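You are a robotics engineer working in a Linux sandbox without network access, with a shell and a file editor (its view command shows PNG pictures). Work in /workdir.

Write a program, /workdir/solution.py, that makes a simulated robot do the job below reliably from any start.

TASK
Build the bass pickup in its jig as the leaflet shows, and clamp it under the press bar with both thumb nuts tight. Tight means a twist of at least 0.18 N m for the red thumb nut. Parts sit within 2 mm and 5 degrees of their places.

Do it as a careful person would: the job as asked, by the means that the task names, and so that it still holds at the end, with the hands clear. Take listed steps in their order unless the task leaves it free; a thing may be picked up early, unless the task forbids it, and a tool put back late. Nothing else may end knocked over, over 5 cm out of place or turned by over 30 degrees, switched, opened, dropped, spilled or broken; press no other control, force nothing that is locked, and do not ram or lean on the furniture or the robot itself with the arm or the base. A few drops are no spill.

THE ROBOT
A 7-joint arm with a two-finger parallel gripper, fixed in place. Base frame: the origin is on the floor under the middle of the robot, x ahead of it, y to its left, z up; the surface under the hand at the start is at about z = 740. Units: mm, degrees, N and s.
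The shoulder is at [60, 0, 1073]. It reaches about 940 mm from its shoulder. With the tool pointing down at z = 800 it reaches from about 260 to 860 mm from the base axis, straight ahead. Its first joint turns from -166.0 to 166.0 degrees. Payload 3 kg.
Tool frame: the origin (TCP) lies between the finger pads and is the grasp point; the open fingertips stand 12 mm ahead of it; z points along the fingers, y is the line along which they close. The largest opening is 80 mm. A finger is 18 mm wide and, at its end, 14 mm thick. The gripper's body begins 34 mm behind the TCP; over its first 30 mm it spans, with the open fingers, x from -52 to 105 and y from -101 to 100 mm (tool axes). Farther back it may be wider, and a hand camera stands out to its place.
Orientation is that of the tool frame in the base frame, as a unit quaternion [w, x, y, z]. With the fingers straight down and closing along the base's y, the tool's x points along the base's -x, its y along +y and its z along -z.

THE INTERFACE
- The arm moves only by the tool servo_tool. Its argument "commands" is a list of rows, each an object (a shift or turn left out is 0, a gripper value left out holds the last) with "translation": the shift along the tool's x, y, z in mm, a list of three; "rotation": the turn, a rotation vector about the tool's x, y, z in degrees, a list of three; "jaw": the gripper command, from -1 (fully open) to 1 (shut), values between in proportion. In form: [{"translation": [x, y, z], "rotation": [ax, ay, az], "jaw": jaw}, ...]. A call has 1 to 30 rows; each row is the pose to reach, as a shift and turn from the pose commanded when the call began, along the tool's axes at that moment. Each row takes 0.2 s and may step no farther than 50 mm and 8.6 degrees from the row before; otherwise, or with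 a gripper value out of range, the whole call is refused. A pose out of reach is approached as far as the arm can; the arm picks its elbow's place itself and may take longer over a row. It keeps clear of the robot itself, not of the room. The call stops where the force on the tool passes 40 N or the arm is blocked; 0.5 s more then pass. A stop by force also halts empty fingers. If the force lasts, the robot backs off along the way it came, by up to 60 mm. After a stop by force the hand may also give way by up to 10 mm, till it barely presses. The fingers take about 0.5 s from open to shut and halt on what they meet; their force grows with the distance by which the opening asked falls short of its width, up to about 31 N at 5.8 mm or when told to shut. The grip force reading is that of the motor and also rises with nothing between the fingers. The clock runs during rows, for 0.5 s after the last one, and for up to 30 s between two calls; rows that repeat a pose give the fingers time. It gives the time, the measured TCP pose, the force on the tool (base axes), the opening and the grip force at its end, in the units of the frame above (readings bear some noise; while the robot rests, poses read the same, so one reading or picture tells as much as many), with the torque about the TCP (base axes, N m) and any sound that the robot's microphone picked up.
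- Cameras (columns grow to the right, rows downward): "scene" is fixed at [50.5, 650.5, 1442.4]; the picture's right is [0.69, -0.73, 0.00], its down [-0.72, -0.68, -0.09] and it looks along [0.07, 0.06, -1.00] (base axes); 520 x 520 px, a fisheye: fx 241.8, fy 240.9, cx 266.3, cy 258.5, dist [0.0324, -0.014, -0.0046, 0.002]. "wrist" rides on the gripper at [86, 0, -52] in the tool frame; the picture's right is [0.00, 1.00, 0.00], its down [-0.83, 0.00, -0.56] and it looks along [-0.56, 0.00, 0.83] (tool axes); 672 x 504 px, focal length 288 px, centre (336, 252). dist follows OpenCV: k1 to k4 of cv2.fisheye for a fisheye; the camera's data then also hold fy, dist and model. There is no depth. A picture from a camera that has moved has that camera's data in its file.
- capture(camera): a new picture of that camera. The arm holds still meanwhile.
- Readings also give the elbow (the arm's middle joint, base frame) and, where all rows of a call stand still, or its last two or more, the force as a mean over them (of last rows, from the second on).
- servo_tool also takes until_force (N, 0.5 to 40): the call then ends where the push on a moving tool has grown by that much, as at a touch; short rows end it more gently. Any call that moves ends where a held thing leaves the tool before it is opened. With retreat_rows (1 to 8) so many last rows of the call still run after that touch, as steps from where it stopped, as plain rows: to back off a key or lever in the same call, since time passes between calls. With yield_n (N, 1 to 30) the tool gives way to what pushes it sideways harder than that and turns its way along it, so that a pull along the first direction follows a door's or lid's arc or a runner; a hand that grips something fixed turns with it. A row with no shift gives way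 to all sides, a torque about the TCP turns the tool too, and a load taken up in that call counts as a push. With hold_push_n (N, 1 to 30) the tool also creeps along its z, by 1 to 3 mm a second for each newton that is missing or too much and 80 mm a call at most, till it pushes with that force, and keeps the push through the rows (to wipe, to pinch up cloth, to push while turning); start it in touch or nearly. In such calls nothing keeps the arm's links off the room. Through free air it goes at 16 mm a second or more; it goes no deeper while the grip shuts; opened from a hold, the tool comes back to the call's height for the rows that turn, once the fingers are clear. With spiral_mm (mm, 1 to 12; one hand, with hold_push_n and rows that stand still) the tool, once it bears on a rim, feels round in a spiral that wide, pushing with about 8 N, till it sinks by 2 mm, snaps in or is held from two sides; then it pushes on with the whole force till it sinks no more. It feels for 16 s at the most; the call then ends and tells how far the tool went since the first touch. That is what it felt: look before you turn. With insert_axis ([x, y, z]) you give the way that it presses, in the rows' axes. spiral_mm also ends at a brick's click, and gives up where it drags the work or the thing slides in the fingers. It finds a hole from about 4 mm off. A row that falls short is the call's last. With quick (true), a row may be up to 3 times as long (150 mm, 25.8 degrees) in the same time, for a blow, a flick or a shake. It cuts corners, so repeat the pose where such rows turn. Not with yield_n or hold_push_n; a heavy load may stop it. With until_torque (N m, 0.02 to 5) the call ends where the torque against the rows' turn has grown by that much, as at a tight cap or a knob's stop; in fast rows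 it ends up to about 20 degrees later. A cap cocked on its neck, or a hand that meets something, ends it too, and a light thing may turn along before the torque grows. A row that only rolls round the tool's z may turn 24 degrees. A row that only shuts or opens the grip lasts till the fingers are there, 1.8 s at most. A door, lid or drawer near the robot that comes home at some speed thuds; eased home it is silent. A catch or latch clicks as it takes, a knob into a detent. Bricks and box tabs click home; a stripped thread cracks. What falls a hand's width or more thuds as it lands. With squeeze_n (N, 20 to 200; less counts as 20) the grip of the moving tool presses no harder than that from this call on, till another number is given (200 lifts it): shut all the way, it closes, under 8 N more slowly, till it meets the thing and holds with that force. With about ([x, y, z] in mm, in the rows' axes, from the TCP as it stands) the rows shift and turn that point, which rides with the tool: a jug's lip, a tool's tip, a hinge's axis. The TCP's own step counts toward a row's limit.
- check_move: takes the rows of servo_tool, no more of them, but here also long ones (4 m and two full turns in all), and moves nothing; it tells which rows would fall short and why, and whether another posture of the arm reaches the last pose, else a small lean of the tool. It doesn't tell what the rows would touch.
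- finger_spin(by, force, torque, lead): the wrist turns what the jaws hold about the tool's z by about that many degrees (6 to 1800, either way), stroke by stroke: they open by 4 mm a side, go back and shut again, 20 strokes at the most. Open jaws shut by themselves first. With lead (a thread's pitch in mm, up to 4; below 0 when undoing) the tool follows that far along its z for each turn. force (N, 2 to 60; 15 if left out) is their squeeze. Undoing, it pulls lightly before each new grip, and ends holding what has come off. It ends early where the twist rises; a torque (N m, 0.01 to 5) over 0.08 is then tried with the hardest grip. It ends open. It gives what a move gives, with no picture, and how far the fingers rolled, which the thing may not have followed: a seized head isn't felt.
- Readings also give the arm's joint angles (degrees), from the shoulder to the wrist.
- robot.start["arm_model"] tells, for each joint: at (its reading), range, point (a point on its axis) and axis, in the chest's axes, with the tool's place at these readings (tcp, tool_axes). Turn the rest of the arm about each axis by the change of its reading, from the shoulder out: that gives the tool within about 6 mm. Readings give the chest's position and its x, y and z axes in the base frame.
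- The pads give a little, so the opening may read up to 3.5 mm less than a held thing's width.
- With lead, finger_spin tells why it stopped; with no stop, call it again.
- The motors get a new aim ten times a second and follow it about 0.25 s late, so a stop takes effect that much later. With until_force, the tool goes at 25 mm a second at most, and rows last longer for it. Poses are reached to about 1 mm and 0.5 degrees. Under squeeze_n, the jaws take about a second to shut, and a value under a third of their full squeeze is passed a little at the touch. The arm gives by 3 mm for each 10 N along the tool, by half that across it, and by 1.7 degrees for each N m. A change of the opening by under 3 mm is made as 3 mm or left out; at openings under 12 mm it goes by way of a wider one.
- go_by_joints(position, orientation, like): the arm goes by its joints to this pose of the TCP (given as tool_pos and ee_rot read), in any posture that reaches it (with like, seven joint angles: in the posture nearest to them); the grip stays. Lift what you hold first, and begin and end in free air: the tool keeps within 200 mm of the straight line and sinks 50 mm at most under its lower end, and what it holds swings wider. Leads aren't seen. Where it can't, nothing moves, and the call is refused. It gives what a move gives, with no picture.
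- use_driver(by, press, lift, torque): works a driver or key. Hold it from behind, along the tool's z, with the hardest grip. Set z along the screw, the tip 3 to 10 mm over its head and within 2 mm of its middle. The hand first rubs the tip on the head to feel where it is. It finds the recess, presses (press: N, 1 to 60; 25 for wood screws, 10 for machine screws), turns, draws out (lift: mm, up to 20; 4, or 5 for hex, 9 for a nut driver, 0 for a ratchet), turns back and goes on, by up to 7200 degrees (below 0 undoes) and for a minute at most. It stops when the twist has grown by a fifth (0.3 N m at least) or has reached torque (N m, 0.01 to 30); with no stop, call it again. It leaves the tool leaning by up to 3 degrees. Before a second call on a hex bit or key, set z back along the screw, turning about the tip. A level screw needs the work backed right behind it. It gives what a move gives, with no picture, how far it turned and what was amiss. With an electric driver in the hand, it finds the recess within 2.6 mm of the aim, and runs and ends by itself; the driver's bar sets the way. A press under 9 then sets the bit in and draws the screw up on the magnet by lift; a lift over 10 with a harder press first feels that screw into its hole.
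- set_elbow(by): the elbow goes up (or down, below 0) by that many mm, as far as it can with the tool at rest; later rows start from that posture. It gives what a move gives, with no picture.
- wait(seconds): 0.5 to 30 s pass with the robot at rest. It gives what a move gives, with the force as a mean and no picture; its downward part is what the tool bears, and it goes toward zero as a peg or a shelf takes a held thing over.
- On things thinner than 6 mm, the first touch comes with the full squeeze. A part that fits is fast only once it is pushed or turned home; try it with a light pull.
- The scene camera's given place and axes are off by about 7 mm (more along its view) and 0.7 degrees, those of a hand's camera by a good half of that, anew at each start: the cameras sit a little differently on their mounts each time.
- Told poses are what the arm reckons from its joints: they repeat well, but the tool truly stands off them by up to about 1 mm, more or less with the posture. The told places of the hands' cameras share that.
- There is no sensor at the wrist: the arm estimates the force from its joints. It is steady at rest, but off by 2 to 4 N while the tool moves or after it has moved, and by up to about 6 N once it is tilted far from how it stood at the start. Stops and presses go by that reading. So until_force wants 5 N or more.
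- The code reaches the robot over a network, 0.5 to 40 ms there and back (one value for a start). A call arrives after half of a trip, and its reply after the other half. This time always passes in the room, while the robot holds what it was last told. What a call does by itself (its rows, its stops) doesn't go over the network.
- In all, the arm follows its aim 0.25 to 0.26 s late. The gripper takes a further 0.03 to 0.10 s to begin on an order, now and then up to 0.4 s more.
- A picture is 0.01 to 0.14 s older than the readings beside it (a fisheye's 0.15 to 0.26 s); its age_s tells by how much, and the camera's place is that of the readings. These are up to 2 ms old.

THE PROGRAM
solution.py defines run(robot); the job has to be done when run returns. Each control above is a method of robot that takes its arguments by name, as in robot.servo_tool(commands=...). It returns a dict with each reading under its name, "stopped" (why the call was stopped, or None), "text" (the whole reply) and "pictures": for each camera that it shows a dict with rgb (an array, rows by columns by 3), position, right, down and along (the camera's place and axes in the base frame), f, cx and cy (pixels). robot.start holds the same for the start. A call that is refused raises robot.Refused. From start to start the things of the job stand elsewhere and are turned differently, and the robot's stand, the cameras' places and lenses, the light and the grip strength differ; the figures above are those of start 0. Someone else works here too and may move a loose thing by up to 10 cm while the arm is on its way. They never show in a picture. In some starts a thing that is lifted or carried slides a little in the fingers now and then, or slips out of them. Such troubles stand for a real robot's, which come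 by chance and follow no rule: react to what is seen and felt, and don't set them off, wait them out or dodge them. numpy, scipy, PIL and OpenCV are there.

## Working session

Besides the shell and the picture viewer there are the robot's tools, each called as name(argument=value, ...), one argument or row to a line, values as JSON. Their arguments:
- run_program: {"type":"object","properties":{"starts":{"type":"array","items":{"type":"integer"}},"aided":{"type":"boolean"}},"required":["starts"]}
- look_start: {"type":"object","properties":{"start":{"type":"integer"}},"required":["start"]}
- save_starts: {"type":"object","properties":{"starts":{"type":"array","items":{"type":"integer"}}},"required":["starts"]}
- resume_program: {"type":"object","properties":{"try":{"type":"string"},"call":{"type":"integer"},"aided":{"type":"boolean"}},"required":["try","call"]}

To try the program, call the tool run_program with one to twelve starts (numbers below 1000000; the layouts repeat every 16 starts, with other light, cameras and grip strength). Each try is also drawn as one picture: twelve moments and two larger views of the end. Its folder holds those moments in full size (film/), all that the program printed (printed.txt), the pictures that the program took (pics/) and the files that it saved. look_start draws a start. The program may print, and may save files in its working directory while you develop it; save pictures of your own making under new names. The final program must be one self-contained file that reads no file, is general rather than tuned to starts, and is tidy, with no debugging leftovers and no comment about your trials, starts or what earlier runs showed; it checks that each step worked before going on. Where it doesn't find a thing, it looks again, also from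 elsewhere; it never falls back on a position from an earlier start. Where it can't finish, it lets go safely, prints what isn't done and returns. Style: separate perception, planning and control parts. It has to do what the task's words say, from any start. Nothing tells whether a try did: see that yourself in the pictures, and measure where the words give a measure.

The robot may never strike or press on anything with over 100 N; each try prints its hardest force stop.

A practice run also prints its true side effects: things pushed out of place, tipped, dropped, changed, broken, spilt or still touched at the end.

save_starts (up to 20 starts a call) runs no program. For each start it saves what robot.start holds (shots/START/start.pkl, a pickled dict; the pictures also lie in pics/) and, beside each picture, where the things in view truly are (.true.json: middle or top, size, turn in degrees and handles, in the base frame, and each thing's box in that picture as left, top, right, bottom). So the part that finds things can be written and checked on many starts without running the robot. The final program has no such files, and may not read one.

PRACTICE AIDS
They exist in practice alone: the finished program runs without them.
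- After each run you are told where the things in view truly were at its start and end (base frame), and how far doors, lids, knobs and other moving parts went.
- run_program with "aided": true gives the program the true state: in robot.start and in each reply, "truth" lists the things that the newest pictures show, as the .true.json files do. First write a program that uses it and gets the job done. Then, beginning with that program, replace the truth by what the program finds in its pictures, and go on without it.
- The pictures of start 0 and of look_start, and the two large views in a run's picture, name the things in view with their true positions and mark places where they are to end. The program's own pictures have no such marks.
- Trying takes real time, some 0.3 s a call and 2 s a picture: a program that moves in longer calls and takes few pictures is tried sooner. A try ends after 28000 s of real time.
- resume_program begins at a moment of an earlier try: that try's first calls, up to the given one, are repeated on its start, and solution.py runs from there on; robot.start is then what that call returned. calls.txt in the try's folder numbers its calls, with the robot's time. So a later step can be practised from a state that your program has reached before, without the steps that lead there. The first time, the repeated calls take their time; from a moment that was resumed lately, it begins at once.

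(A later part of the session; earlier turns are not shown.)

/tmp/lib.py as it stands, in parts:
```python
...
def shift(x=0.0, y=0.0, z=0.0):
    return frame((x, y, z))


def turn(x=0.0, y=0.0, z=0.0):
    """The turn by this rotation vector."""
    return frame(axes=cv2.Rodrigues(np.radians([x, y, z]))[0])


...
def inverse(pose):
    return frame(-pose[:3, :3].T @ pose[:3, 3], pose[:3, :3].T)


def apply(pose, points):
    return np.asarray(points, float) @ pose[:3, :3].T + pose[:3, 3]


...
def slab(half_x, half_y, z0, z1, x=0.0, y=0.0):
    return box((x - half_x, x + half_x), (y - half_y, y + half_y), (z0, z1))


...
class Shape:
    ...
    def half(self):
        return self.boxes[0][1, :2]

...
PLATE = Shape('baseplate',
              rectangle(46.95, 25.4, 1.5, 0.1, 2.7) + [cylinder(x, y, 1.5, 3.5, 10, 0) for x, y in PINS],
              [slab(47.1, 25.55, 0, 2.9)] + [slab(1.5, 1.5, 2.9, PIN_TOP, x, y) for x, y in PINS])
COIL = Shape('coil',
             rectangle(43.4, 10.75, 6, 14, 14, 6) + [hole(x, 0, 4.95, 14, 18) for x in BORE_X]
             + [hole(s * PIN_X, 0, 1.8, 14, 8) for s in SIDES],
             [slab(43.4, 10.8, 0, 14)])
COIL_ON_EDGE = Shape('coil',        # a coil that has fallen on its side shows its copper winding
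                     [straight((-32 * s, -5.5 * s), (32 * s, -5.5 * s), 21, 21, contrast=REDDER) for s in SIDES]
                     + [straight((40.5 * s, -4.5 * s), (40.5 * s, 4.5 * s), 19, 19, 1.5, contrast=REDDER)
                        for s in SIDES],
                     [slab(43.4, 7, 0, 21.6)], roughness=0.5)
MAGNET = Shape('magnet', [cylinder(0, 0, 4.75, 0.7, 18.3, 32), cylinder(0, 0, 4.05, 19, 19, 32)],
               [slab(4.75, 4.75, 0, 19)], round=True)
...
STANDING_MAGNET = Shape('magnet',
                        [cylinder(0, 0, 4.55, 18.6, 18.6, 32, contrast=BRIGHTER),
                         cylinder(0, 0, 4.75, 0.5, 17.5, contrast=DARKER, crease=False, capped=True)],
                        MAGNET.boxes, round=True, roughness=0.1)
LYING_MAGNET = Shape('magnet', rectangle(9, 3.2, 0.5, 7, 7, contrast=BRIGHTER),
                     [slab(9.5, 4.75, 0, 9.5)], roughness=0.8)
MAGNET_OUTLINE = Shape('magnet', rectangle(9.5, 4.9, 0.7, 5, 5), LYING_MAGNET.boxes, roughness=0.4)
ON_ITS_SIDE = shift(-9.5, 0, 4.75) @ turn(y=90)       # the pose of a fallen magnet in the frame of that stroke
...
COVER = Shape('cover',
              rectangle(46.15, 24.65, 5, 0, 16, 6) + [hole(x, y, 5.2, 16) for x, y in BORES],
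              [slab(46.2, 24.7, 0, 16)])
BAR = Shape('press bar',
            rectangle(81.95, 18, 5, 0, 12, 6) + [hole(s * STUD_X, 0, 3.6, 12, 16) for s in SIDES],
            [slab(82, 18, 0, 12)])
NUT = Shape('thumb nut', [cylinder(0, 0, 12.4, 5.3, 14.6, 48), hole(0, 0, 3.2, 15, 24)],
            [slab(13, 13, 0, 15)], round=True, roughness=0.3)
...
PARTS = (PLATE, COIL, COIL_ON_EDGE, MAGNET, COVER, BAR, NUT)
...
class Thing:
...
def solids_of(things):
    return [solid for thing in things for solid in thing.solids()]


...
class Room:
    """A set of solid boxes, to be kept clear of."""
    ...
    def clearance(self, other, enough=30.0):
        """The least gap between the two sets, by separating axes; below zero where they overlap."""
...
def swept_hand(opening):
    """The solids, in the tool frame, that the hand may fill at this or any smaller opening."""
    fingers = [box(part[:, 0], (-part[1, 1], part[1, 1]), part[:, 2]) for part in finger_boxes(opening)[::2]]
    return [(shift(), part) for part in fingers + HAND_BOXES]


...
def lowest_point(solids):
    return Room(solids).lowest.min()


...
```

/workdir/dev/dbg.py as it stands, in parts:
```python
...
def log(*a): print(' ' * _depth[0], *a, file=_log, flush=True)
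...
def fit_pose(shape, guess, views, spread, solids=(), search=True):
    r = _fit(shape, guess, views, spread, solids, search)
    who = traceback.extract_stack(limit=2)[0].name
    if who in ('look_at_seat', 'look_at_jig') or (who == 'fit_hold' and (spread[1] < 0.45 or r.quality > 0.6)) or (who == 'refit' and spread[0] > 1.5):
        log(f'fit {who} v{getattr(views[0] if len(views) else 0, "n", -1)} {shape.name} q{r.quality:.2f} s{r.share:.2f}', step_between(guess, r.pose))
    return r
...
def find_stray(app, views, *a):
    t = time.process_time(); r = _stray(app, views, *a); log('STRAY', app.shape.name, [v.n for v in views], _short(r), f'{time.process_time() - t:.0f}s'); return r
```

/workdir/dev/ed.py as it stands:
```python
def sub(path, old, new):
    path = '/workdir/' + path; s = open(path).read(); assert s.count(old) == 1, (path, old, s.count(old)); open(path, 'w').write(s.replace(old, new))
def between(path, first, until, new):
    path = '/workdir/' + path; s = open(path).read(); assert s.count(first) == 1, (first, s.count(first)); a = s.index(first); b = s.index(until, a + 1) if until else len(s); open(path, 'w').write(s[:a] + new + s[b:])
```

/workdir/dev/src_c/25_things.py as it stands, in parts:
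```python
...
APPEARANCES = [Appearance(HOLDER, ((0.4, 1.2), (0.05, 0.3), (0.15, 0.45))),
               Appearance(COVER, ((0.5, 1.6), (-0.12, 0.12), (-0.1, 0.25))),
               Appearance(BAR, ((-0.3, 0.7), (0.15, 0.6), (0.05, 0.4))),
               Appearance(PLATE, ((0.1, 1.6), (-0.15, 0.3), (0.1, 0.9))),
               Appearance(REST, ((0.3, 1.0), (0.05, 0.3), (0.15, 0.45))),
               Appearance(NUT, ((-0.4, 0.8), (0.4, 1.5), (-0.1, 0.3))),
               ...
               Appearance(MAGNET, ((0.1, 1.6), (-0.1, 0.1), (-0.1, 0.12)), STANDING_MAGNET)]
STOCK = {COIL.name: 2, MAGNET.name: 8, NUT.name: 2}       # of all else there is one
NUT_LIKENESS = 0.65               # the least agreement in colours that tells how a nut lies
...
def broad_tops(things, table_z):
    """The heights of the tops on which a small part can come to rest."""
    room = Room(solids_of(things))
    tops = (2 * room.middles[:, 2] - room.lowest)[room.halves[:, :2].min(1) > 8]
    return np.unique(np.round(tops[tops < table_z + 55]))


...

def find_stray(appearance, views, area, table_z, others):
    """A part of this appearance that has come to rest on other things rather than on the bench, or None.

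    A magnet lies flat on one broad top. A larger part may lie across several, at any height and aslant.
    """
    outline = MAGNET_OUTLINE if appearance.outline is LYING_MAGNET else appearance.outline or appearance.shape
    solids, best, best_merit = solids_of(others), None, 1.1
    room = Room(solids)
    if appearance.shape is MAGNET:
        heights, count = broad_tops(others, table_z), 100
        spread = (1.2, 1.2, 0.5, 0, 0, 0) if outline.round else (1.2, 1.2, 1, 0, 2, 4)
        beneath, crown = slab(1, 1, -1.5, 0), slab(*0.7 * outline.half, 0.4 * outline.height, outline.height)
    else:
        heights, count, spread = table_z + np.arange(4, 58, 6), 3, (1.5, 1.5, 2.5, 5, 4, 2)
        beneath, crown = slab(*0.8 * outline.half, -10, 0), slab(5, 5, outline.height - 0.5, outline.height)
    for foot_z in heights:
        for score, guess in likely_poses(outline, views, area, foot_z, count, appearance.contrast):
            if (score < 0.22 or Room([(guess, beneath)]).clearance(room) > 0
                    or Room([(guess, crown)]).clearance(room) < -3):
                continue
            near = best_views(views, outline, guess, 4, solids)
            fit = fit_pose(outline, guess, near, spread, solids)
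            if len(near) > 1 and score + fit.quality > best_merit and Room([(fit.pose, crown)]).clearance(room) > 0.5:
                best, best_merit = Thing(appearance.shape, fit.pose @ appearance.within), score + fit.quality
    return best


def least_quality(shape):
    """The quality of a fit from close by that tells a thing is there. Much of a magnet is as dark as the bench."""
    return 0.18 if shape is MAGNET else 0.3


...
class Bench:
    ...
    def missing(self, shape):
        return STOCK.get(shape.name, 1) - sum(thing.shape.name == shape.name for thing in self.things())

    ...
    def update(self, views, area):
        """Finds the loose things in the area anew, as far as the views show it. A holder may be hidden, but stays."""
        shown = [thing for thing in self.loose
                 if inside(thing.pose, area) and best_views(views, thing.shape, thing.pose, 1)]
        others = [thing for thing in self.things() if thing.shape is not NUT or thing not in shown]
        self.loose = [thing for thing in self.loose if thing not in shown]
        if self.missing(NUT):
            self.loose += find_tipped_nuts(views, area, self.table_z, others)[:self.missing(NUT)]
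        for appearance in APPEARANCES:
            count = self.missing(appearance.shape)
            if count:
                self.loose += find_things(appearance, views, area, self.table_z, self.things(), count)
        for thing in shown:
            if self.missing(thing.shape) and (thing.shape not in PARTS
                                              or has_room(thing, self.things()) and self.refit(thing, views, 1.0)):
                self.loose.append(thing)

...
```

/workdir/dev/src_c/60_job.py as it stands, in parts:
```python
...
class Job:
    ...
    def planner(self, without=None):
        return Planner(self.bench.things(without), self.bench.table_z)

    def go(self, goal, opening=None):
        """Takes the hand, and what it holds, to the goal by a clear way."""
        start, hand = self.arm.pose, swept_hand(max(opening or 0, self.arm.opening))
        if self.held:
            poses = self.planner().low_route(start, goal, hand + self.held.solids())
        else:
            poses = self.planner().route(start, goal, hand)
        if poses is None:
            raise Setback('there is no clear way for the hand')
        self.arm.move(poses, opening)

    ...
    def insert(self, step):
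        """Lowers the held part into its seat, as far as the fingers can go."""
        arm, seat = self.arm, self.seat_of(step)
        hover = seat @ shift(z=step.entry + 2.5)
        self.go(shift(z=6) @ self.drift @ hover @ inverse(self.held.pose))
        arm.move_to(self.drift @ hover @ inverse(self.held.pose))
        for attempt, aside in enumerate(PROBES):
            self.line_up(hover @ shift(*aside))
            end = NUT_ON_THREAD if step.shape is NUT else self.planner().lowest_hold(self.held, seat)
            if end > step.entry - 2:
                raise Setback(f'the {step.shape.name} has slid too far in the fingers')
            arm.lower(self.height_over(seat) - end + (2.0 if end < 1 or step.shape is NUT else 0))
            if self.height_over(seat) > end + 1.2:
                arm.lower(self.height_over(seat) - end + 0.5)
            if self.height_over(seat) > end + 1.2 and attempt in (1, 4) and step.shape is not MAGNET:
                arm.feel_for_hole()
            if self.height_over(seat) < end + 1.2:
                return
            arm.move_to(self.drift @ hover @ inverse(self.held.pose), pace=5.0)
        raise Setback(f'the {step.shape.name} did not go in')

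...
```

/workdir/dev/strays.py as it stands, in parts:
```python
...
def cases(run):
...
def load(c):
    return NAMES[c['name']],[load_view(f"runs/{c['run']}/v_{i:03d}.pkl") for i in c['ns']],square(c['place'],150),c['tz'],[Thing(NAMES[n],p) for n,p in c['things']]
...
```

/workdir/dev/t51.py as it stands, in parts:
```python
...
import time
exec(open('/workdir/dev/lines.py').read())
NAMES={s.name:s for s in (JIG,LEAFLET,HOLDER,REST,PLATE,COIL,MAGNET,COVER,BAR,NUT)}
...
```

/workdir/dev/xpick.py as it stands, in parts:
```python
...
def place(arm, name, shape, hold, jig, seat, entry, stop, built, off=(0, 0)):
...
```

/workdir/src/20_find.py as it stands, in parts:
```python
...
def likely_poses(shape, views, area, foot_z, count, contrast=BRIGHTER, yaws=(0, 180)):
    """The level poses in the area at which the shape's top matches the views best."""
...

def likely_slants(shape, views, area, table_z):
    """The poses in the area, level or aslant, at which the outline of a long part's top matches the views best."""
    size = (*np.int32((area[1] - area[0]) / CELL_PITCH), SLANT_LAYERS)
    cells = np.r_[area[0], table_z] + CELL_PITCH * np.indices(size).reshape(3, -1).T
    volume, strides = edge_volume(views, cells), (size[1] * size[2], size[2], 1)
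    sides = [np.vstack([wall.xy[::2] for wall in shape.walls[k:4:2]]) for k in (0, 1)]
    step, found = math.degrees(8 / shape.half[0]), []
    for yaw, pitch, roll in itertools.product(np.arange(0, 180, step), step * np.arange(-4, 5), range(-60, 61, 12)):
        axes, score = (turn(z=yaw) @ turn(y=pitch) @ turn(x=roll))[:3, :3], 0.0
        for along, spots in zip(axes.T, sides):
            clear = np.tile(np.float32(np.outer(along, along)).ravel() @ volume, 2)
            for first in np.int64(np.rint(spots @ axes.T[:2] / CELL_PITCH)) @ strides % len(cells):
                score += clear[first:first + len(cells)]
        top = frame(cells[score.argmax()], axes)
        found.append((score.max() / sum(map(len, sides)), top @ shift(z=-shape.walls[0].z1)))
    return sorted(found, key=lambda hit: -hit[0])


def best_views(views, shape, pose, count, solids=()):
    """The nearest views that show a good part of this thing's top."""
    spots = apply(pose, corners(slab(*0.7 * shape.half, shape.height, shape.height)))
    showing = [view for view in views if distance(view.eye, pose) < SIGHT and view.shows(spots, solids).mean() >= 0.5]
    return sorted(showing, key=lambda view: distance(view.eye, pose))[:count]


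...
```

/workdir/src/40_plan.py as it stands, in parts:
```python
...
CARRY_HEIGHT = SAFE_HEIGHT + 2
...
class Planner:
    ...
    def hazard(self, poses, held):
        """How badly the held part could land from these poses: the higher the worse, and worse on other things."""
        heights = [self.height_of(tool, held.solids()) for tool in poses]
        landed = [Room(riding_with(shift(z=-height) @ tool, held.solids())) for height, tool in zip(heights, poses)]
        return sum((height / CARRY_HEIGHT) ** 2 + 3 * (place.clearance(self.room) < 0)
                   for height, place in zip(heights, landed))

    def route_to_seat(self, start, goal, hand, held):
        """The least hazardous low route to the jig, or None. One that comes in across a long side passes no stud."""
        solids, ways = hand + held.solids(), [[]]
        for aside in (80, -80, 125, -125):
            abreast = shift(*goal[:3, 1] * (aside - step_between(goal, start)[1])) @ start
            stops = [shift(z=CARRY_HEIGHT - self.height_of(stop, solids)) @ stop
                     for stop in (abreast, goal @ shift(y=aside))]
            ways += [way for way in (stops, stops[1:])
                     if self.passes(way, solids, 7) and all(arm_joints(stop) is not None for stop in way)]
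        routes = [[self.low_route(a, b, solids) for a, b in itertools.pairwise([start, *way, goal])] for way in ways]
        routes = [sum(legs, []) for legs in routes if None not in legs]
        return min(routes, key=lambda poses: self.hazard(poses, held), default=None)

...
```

View /workdir/view/a.png

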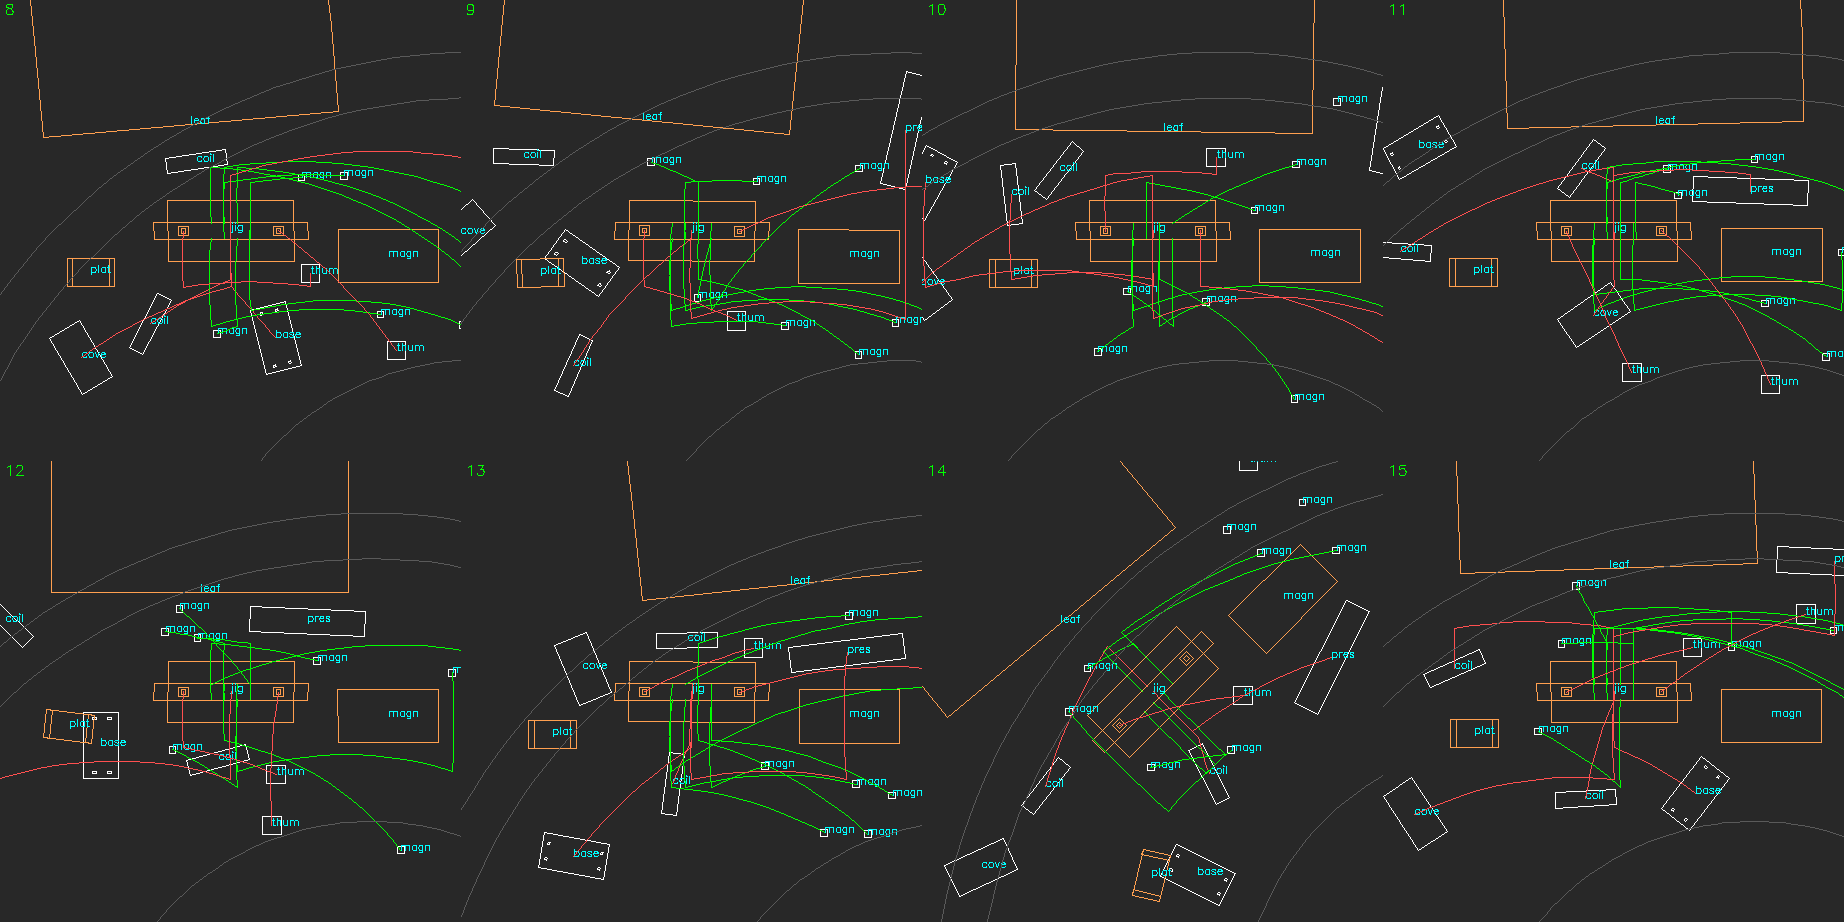

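```bash
cd /workdir && python3 - <<'E'
import sys; sys.path.insert(0,'/workdir/dev')
from ed import *
sub('src/40_plan.py', '''the higher the worse, and worse on other things."""''', '''the higher the worse, and worse near other things."""''')
sub('src/40_plan.py', '''        return sum((height / CARRY_HEIGHT) ** 2 + 3 * (place.clearance(self.room) < 0)
''', '''        return sum((height / CARRY_HEIGHT) ** 2 + np.interp(place.clearance(self.room, 40), (-5, 0, 40), (3, 2, 0))
''')
sub('src/40_plan.py', '''        routes = [sum(legs, []) for legs in routes if None not in legs]
''', '''        routes = [[tool for leg in legs for tool in leg + leg[-1:]] for legs in routes if None not in legs]
''')
sub('src/60_job.py', '''    def go(self, goal, opening=None):
        """Takes the hand, and what it holds, to the goal by a clear way."""
        start, hand = self.arm.pose, swept_hand(max(opening or 0, self.arm.opening))
        if self.held:
''', '''    def go(self, goal, opening=None, to_seat=False):
        """Takes the hand, and what it holds, to the goal by a clear way."""
        start, hand = self.arm.pose, swept_hand(max(opening or 0, self.arm.opening))
        if to_seat:
            poses = self.planner().route_to_seat(start, goal, hand, self.held)
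        elif self.held:
''')
sub('src/60_job.py', '''        self.go(shift(z=6) @ self.drift @ hover @ inverse(self.held.pose))
''', '''        self.go(shift(z=6) @ self.drift @ hover @ inverse(self.held.pose), to_seat=True)
''')
# slant search: leave out the cells inside known things
sub('src/20_find.py', '''def likely_slants(shape, views, area, table_z):
    """The poses in the area, level or aslant, at which the outline of a long part's top matches the views best."""
''', '''def likely_slants(shape, views, area, table_z, solids):
    """The poses, level or aslant and outside the solids, at which the outline of a long part matches the views best."""
''')
sub('src/20_find.py', '''    sides = [np.vstack([wall.xy[::2] for wall in shape.walls[k:4:2]]) for k in (0, 1)]
    step, found = math.degrees(8 / shape.half[0]), []
    for yaw, pitch, roll in itertools.product(np.arange(0, 180, step), step * np.arange(-4, 5), range(-60, 61, 12)):
        axes, score = (turn(z=yaw) @ turn(y=pitch) @ turn(x=roll))[:3, :3], 0.0
''', '''    sides = [np.vstack([wall.xy[::2] for wall in shape.walls[k:4:2]]) for k in (0, 1)]
    taken = np.any([np.all(np.abs(apply(inverse(pose), cells) - (low + high) / 2) < (high - low + shape.height) / 2, 1)
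                    for pose, (low, high) in solids], axis=0)
    step, found = math.degrees(8 / shape.half[0]), []
    for yaw, pitch, roll in itertools.product(np.arange(0, 180, step), step * np.arange(-5, 6), range(-48, 49, 12)):
        axes, score = (turn(z=yaw) @ turn(y=pitch) @ turn(x=roll))[:3, :3], np.float32(taken) * -1000
''')
between('src/25_things.py', 'def find_stray(appearance,', 'def least_quality(shape):', '''def stray_guesses(outline, views, area, table_z, others):
    """Where a part of this outline may lie on other things, as (score, pose) pairs, and how far off those may be.

    A magnet lies flat on one broad top. A nut may stand at any height, and a longer part may also lean.
    """
    if outline.name == MAGNET.name:
        heights, count, beneath = broad_tops(others, table_z), 100, slab(1, 1, -1.5, 0)
        spread = (1.2, 1.2, 0.5, 0, 0, 0) if outline.round else (1.2, 1.2, 1, 0, 2, 4)
    elif outline is NUT:
        heights, count, beneath = table_z + np.arange(4, 58, 6), 3, slab(10, 10, -10, 0)
        spread = (1.5, 1.5, 2.5, 5, 4, 2)
    else:
        return likely_slants(outline, views, area, table_z, solids_of(others))[:25], (1.5, 1.5, 2.5, 5, 4, 2)
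    room = Room(solids_of(others))
    return [(score, guess) for foot_z in heights for score, guess in likely_poses(outline, views, area, foot_z, count)
            if Room([(guess, beneath)]).clearance(room) <= 0], spread


def find_stray(name, views, area, table_z, others):
    """The part of this name, if one has come to rest on other things rather than on the bench. Else None."""
    solids, best, best_merit = solids_of(others), None, 1.1
    room = Room(solids)
    for shape, outline, within in STRAY_LOOKS[name]:
        if shape is MAGNET:
            crown = slab(*0.7 * outline.half, 0.4 * outline.height, outline.height)
        else:
            crown = slab(5, 5, outline.height - 0.5, outline.height)
        guesses, spread = stray_guesses(outline, views, area, table_z, others)
        for score, guess in guesses:
            near = best_views(views, outline, guess, 4, solids) if score > 0.22 else []
            if len(near) > 1 and Room([(guess, crown)]).clearance(room) > -3:
                fit = fit_pose(outline, guess, near, spread, solids)
                if (score + fit.quality > best_merit and Room([(fit.pose, crown)]).clearance(room) > 0.5
                        and lowest_point(Thing(outline, fit.pose).solids()) > table_z - 5):
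                    best, best_merit = Thing(shape, fit.pose @ within), score + fit.quality
    return best


''')
sub('src/25_things.py', '''STOCK = {COIL.name''', '''# How each part shows on top of other things: its shape, the outline that stands for it, and its pose in that outline.
STRAY_LOOKS = {shape.name: [(shape, shape, shift())] for shape in (PLATE, COVER, BAR, NUT)}
STRAY_LOOKS[COIL.name] = [(shape, shape, shift()) for shape in (COIL, COIL_ON_EDGE)]
STRAY_LOOKS[MAGNET.name] = [(MAGNET, LYING_MAGNET, ON_ITS_SIDE), (MAGNET, MAGNET_OUTLINE, ON_ITS_SIDE),
                            (MAGNET, STANDING_MAGNET, shift())]
STOCK = {COIL.name''')
sub('src/25_things.py', '''        for appearance in APPEARANCES:
            if appearance.shape in PARTS and self.missing(appearance.shape):
                self.loose += filter(None, [find_stray(appearance, views, area, self.table_z, self.things())])
''', '''        for shape in (PLATE, COIL, MAGNET, COVER, BAR, NUT):
            if self.missing(shape):
                self.loose += filter(None, [find_stray(shape.name, views, area, self.table_z, self.things())])
''')
sub('dev/dbg.py', "log('STRAY', app.shape.name,", "log('STRAY', app,")
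E
cat > dev/t54.py <<'E'
"""Merit of the best candidates per outline on the old magnet cases."""
import sys; sys.path.insert(0,'dev')
from strays import *
cs=pickle.load(open('dev/strays_old.pkl','rb'))
def ranked(name,views,area,tz,others):
    solids=solids_of(others); room=Room(solids); out=[]
    for shape,outline,within in STRAY_LOOKS[name]:
        crown=slab(*0.7*outline.half,0.4*outline.height,outline.height) if shape is MAGNET else slab(5,5,outline.height-0.5,outline.height)
        gs,spread=stray_guesses(outline,views,area,tz,others); r=[]
        for s,g in gs:
            near=best_views(views,outline,g,4,solids) if s>0.22 else []
            if len(near)>1 and Room([(g,crown)]).clearance(room)>-3:
                f=fit_pose(outline,g,near,spread,solids)
                if Room([(f.pose,crown)]).clearance(room)>0.5: r.append((s+f.quality,s,f.pose))
        out.append(sorted(r,key=lambda x:-x[0]))
    return out
if __name__=='__main__':
  for i,c in enumerate(cs):
    if c['name']!='magnet' or i%2!=int(sys.argv[1]): continue
    shape,views,area,tz,things=load(c); j=inverse(things[0].pose)
    print(i,c['run'][:12],c['told'][:28],'|',' | '.join(f"{r[0][0]:.2f} {apply(j,r[0][2][:3,3])}" if r else '-' for r in ranked('magnet',views,area,tz,things)),flush=True)
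E
export OMP_NUM_THREADS=1; (python3 dev/t54.py 0 & python3 dev/t54.py 1; wait) | sort -n | sed 's/  */ /g; s/\. / /g; s/\.\]/]/g'
```

```text
3 020_start15 magnet@[683.7 232.1 756 ]/y | 0.94 [ 13 -34 -2] | 0.87 [ 32 -40 -2] | 1.40 [ 32 -39 -1]
4 020_start15 magnet@[600.4 211.1 759.3]/y | 1.13 [71 98 -9] | 1.34 [-69 -22 1] | 0.75 [-104 -58 -2]
5 020_start15 magnet@[653.2 158.3 779.8]/y | 1.16 [72 98 -9] | 1.15 [-69 -22 1] | 0.73 [-104 -58 -2]
6 020_start15 magnet@[605.1 270.6 754 ]/y | 1.32 [ 67 95 -10] | 1.21 [-69 -22 0] | 0.76 [-109 -60 -2]
7 020_start15 magnet@[621.1 211.2 757.5]/y | 1.18 [ 50 85 -10] | 1.25 [-70 -21 0] | 0.74 [-70 -21 -1]
8 020_start15 magnet@[655.9 188.6 760.1]/y | 1.20 [-157 -35 -10] | 1.33 [-67 -21 0] | 0.87 [-116 -61 -2]
9 020_start15 None 5s | 0.99 [-157 2 -1] | 1.25 [-69 -22 0] | 0.69 [36 26 1]
10 020_start17 magnet@[669.4 188.5 761.6]/y | 0.97 [102 43 -9] | 0.80 [102 1 -9] | 0.71 [-8 87 -1]
11 020_start17 magnet@[596.8 294.7 744.3]/y | 1.05 [98 42 -8] | 1.02 [-161 15 -0] | 0.68 [37 26 -2]
12 020_start17 magnet@[651.5 173.2 772.3]/y | 0.96 [102 42 -10] | 0.81 [-105 -0 -11] | 0.81 [-11 85 -2]
13 020_start17 magnet@[576.6 43.4 744.9]/y | 1.26 [-42 23 -0] | 0.93 [-158 63 -2] | 0.63 [-31 24 1]
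14 020_start17 None 6s | 1.00 [-41 24 0] | 0.88 [-290 6 -0] | 0.61 [-23 -26 0]
18 020_start5 magnet@[507.1 484.7 754.4]/y | 0.99 [ 7 -32 -0] | 1.13 [81 16 -0] | 0.65 [ 29 -182 3]
19 020_start5 magnet@[788.8 521.7 773.7]/y | 1.16 [ 6 -53 -9] | 1.32 [81 15 -0] | 0.66 [ -1 -55 -8]
21 020_start8 magnet@[616.8 333.6 775.9]/y | 1.08 [-40 25 0] | 1.06 [-285 4 -1] | 0.77 [-119 63 -1]
22 020_start8 magnet@[639.1 79.8 756.8]/y | 1.08 [-163 68 -1] | 1.09 [-287 2 -1] | 1.26 [-271 5 0]
23 020_start8 magnet@[620.9 339.3 756 ]/y | 1.00 [-155 22 0] | 0.95 [-160 17 1] | 0.74 [ 41 -24 3]
24 020_start8 magnet@[621.6 360.7 756.7]/y | 1.07 [-155 13 1] | 0.95 [-161 16 1] | 0.73 [ 41 -24 3]
25 020_start8 magnet@[687 338.1 764.2]/y | 0.90 [100 -4 -8] | 0.79 [101 -2 -8] | 0.78 [ 44 -24 3]
26 020_start8 magnet@[601.9 348.8 768.1]/y | 1.05 [-157 66 -0] | 0.98 [-161 13 1] | 0.71 [44 22 3]
27 021_start1 None 2s | 1.24 [ 72 55 -10] | 0.98 [ 71 54 -10] | 0.76 [-9 85 -1]
28 021_start1 magnet@[651.5 164.6 772.7]/y | 1.24 [ 72 55 -10] | 0.98 [ 71 54 -10] | 0.76 [-9 85 -1]
30 021_start11 magnet_@[625.8 -77.2 756.8]/ | 0.93 [-164 1 -1] | 1.30 [-277 19 0] | 0.64 [-109 9 -14]
31 021_start17 None 3s | 0.88 [79 38 -2] | 0.92 [-95 -3 -9] | 0.71 [-10 84 -2]
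32 021_start17 None 5s | 0.88 [79 38 -2] | 0.92 [-95 -3 -9] | 0.71 [-10 84 -2]
33 021_start17 magnet_@[646.1 105.1 748.7]/ | 0.83 [-79 -38 -2] | 1.13 [-95 -1 -8] | 0.72 [-11 85 -2]
34 021_start17 None 4s | 1.26 [-99 -3 -8] | 1.09 [-101 -2 -7] | 0.68 [32 27 0]
35 021_start17 None 4s | 1.26 [-99 -3 -8] | 1.09 [-101 -2 -7] | 0.68 [32 27 0]
36 021_start17 magnet_@[646.2 99.2 747.5]/ | 0.80 [-6 32 -0] | 1.22 [-101 -1 -9] | 0.65 [-97 -9 -12]
44 021_start2 None 3s | 1.27 [ 70 50 -10] | 0.94 [-161 15 -0] | 1.35 [-43 -40 -1]
45 021_start2 magnet@[685.2 157.2 755 ]/y | 1.27 [ 70 50 -10] | 0.94 [-161 15 -0] | 1.35 [-43 -40 -1]
53 021_start6 magnet_@[733.8 288.4 756.3]/ | 1.42 [-60 -40 1] | 1.15 [-61 -39 1] | 0.79 [-34 -26 3]
54 021_start8 None 3s | 1.02 [-39 24 0] | 1.02 [-101 -4 -9] | 1.08 [-184 22 0]
55 021_start8 None 4s | 1.02 [-39 24 0] | 1.02 [-101 -4 -9] | 1.08 [-184 22 0]
56 021_start8 None 3s | 0.96 [-14 34 -2] | 0.86 [83 32 -2] | 0.75 [-104 56 -0]
57 021_start8 None 4s | 0.96 [-14 34 -2] | 0.86 [83 32 -2] | 0.75 [-104 56 -0]
58 021_start8 None 3s | 1.10 [-163 2 -2] | 0.99 [-203 18 -1] | 1.20 [-185 22 -0]
59 021_start8 magnet@[622.3 165.1 755.7]/y | 1.10 [-163 2 -2] | 0.99 [-203 18 -1] | 1.20 [-185 22 -0]
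61 024_start123 magnet_@[500.9 241.2 754.8]/ | 1.05 [ 47 150 -1] | 1.02 [ 41 144 -1] | 0.65 [36 27 2]
62 024_start123 None 2s | 1.00 [39 25 -0] | 1.04 [98 6 -9] | 0.73 [-33 28 -2]
63 024_start123 None 3s | 1.00 [39 25 -0] | 1.04 [98 6 -9] | 0.73 [-33 28 -2]
64 024_start123 None 1s | 0.82 [-22 214 -2] | 0.53 [-20 207 -3] | 0.69 [-16 210 -2]
65 024_start123 None 0s | 0.82 [-22 214 -2] | 0.53 [-20 207 -3] | 0.69 [-16 210 -2]
66 024_start123 None 1s | 0.82 [-22 214 -2] | 0.57 [-23 202 -0] | 0.68 [-15 210 -2]
67 024_start123 None 0s | 0.82 [-22 214 -2] | 0.57 [-23 202 -0] | 0.68 [-15 210 -2]
68 024_start123 None 1s | 0.72 [-17 215 -1] | 0.71 [-20 214 -1] | 0.59 [-22 205 -8]
69 024_start123 None 0s | 0.72 [-17 215 -1] | 0.71 [-20 214 -1] | 0.59 [-22 205 -8]
70 024_start123 None 1s | 0.85 [-14 208 -2] | 0.65 [-19 213 -2] | 0.62 [-16 209 -2]
71 024_start123 None 0s | 0.85 [-14 208 -2] | 0.65 [-19 213 -2] | 0.62 [-16 209 -2]
72 024_start123 None 1s | 0.75 [-28 205 -2] | 0.65 [-20 201 -2] | 0.63 [-16 210 -2]
73 024_start123 None 0s | 0.75 [-28 205 -2] | 0.65 [-20 201 -2] | 0.63 [-16 210 -2]
74 024_start123 None 1s | 0.80 [-22 213 -2] | 0.67 [-20 213 -2] | 0.71 [-15 210 -2]
75 024_start123 None 0s | 0.80 [-22 213 -2] | 0.67 [-20 213 -2] | 0.71 [-15 210 -2]
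```

```bash
cd /workdir; wc -l src/*.py; diff -rq src dev/src_c; ls dev | head -100
```

```text
   345 src/00_head.py
   206 src/10_fit.py
   201 src/20_find.py
   305 src/25_things.py
    87 src/30_reach.py
   401 src/40_plan.py
   121 src/50_arm.py
   452 src/60_job.py
  2118 total
Files src/20_find.py and dev/src_c/20_find.py differ
Files src/25_things.py and dev/src_c/25_things.py differ
Files src/40_plan.py and dev/src_c/40_plan.py differ
Files src/60_job.py and dev/src_c/60_job.py differ
at.py
base.py
build.py
cal16.pkl
dbg.py
dl.sh
drop.py
ed.py
final_a.py
final_b.py
final_c.py
inv.py
inv0.pkl
inv1.pkl
kin.py
lg.sh
lines.py
m1.py
m2.py
m3.py
m4.py
m5.py
met.py
par0.pkl
picrun.py
rebuild.py
sheet.py
show.py
sim.py
slips.py
src_a
src_c
stock.py
strays.py
strays_old.pkl
surv.py
t1.py
t10.py
t11.py
t12.py
t13.py
t14.py
t15.py
t16.py
t17.py
t18.py
t19.py
t2.py
t20.py
t21.py
t22.py
t23.py
t24.py
t25.py
t26.py
t3.py
t30.py
t31.py
t32.py
t33.py
t34.py
t35.py
t36.py
t4.py
t40.py
t41.py
t42.py
t43.py
t44.py
t45.py
t46.py
t47.py
t48.py
t49.py
t5.py
t50.py
t51.py
t52.py
t53.py
t54.py
t6.py
t7.py
t8.py
t9.py
top.py
truth.py
two.pkl
util.py
x1.py
x10.py
x11.py
x12.py
x13.py
x2.py
x3.py
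x4.py
x5.py
x6.py
x7.py
x8.py
```

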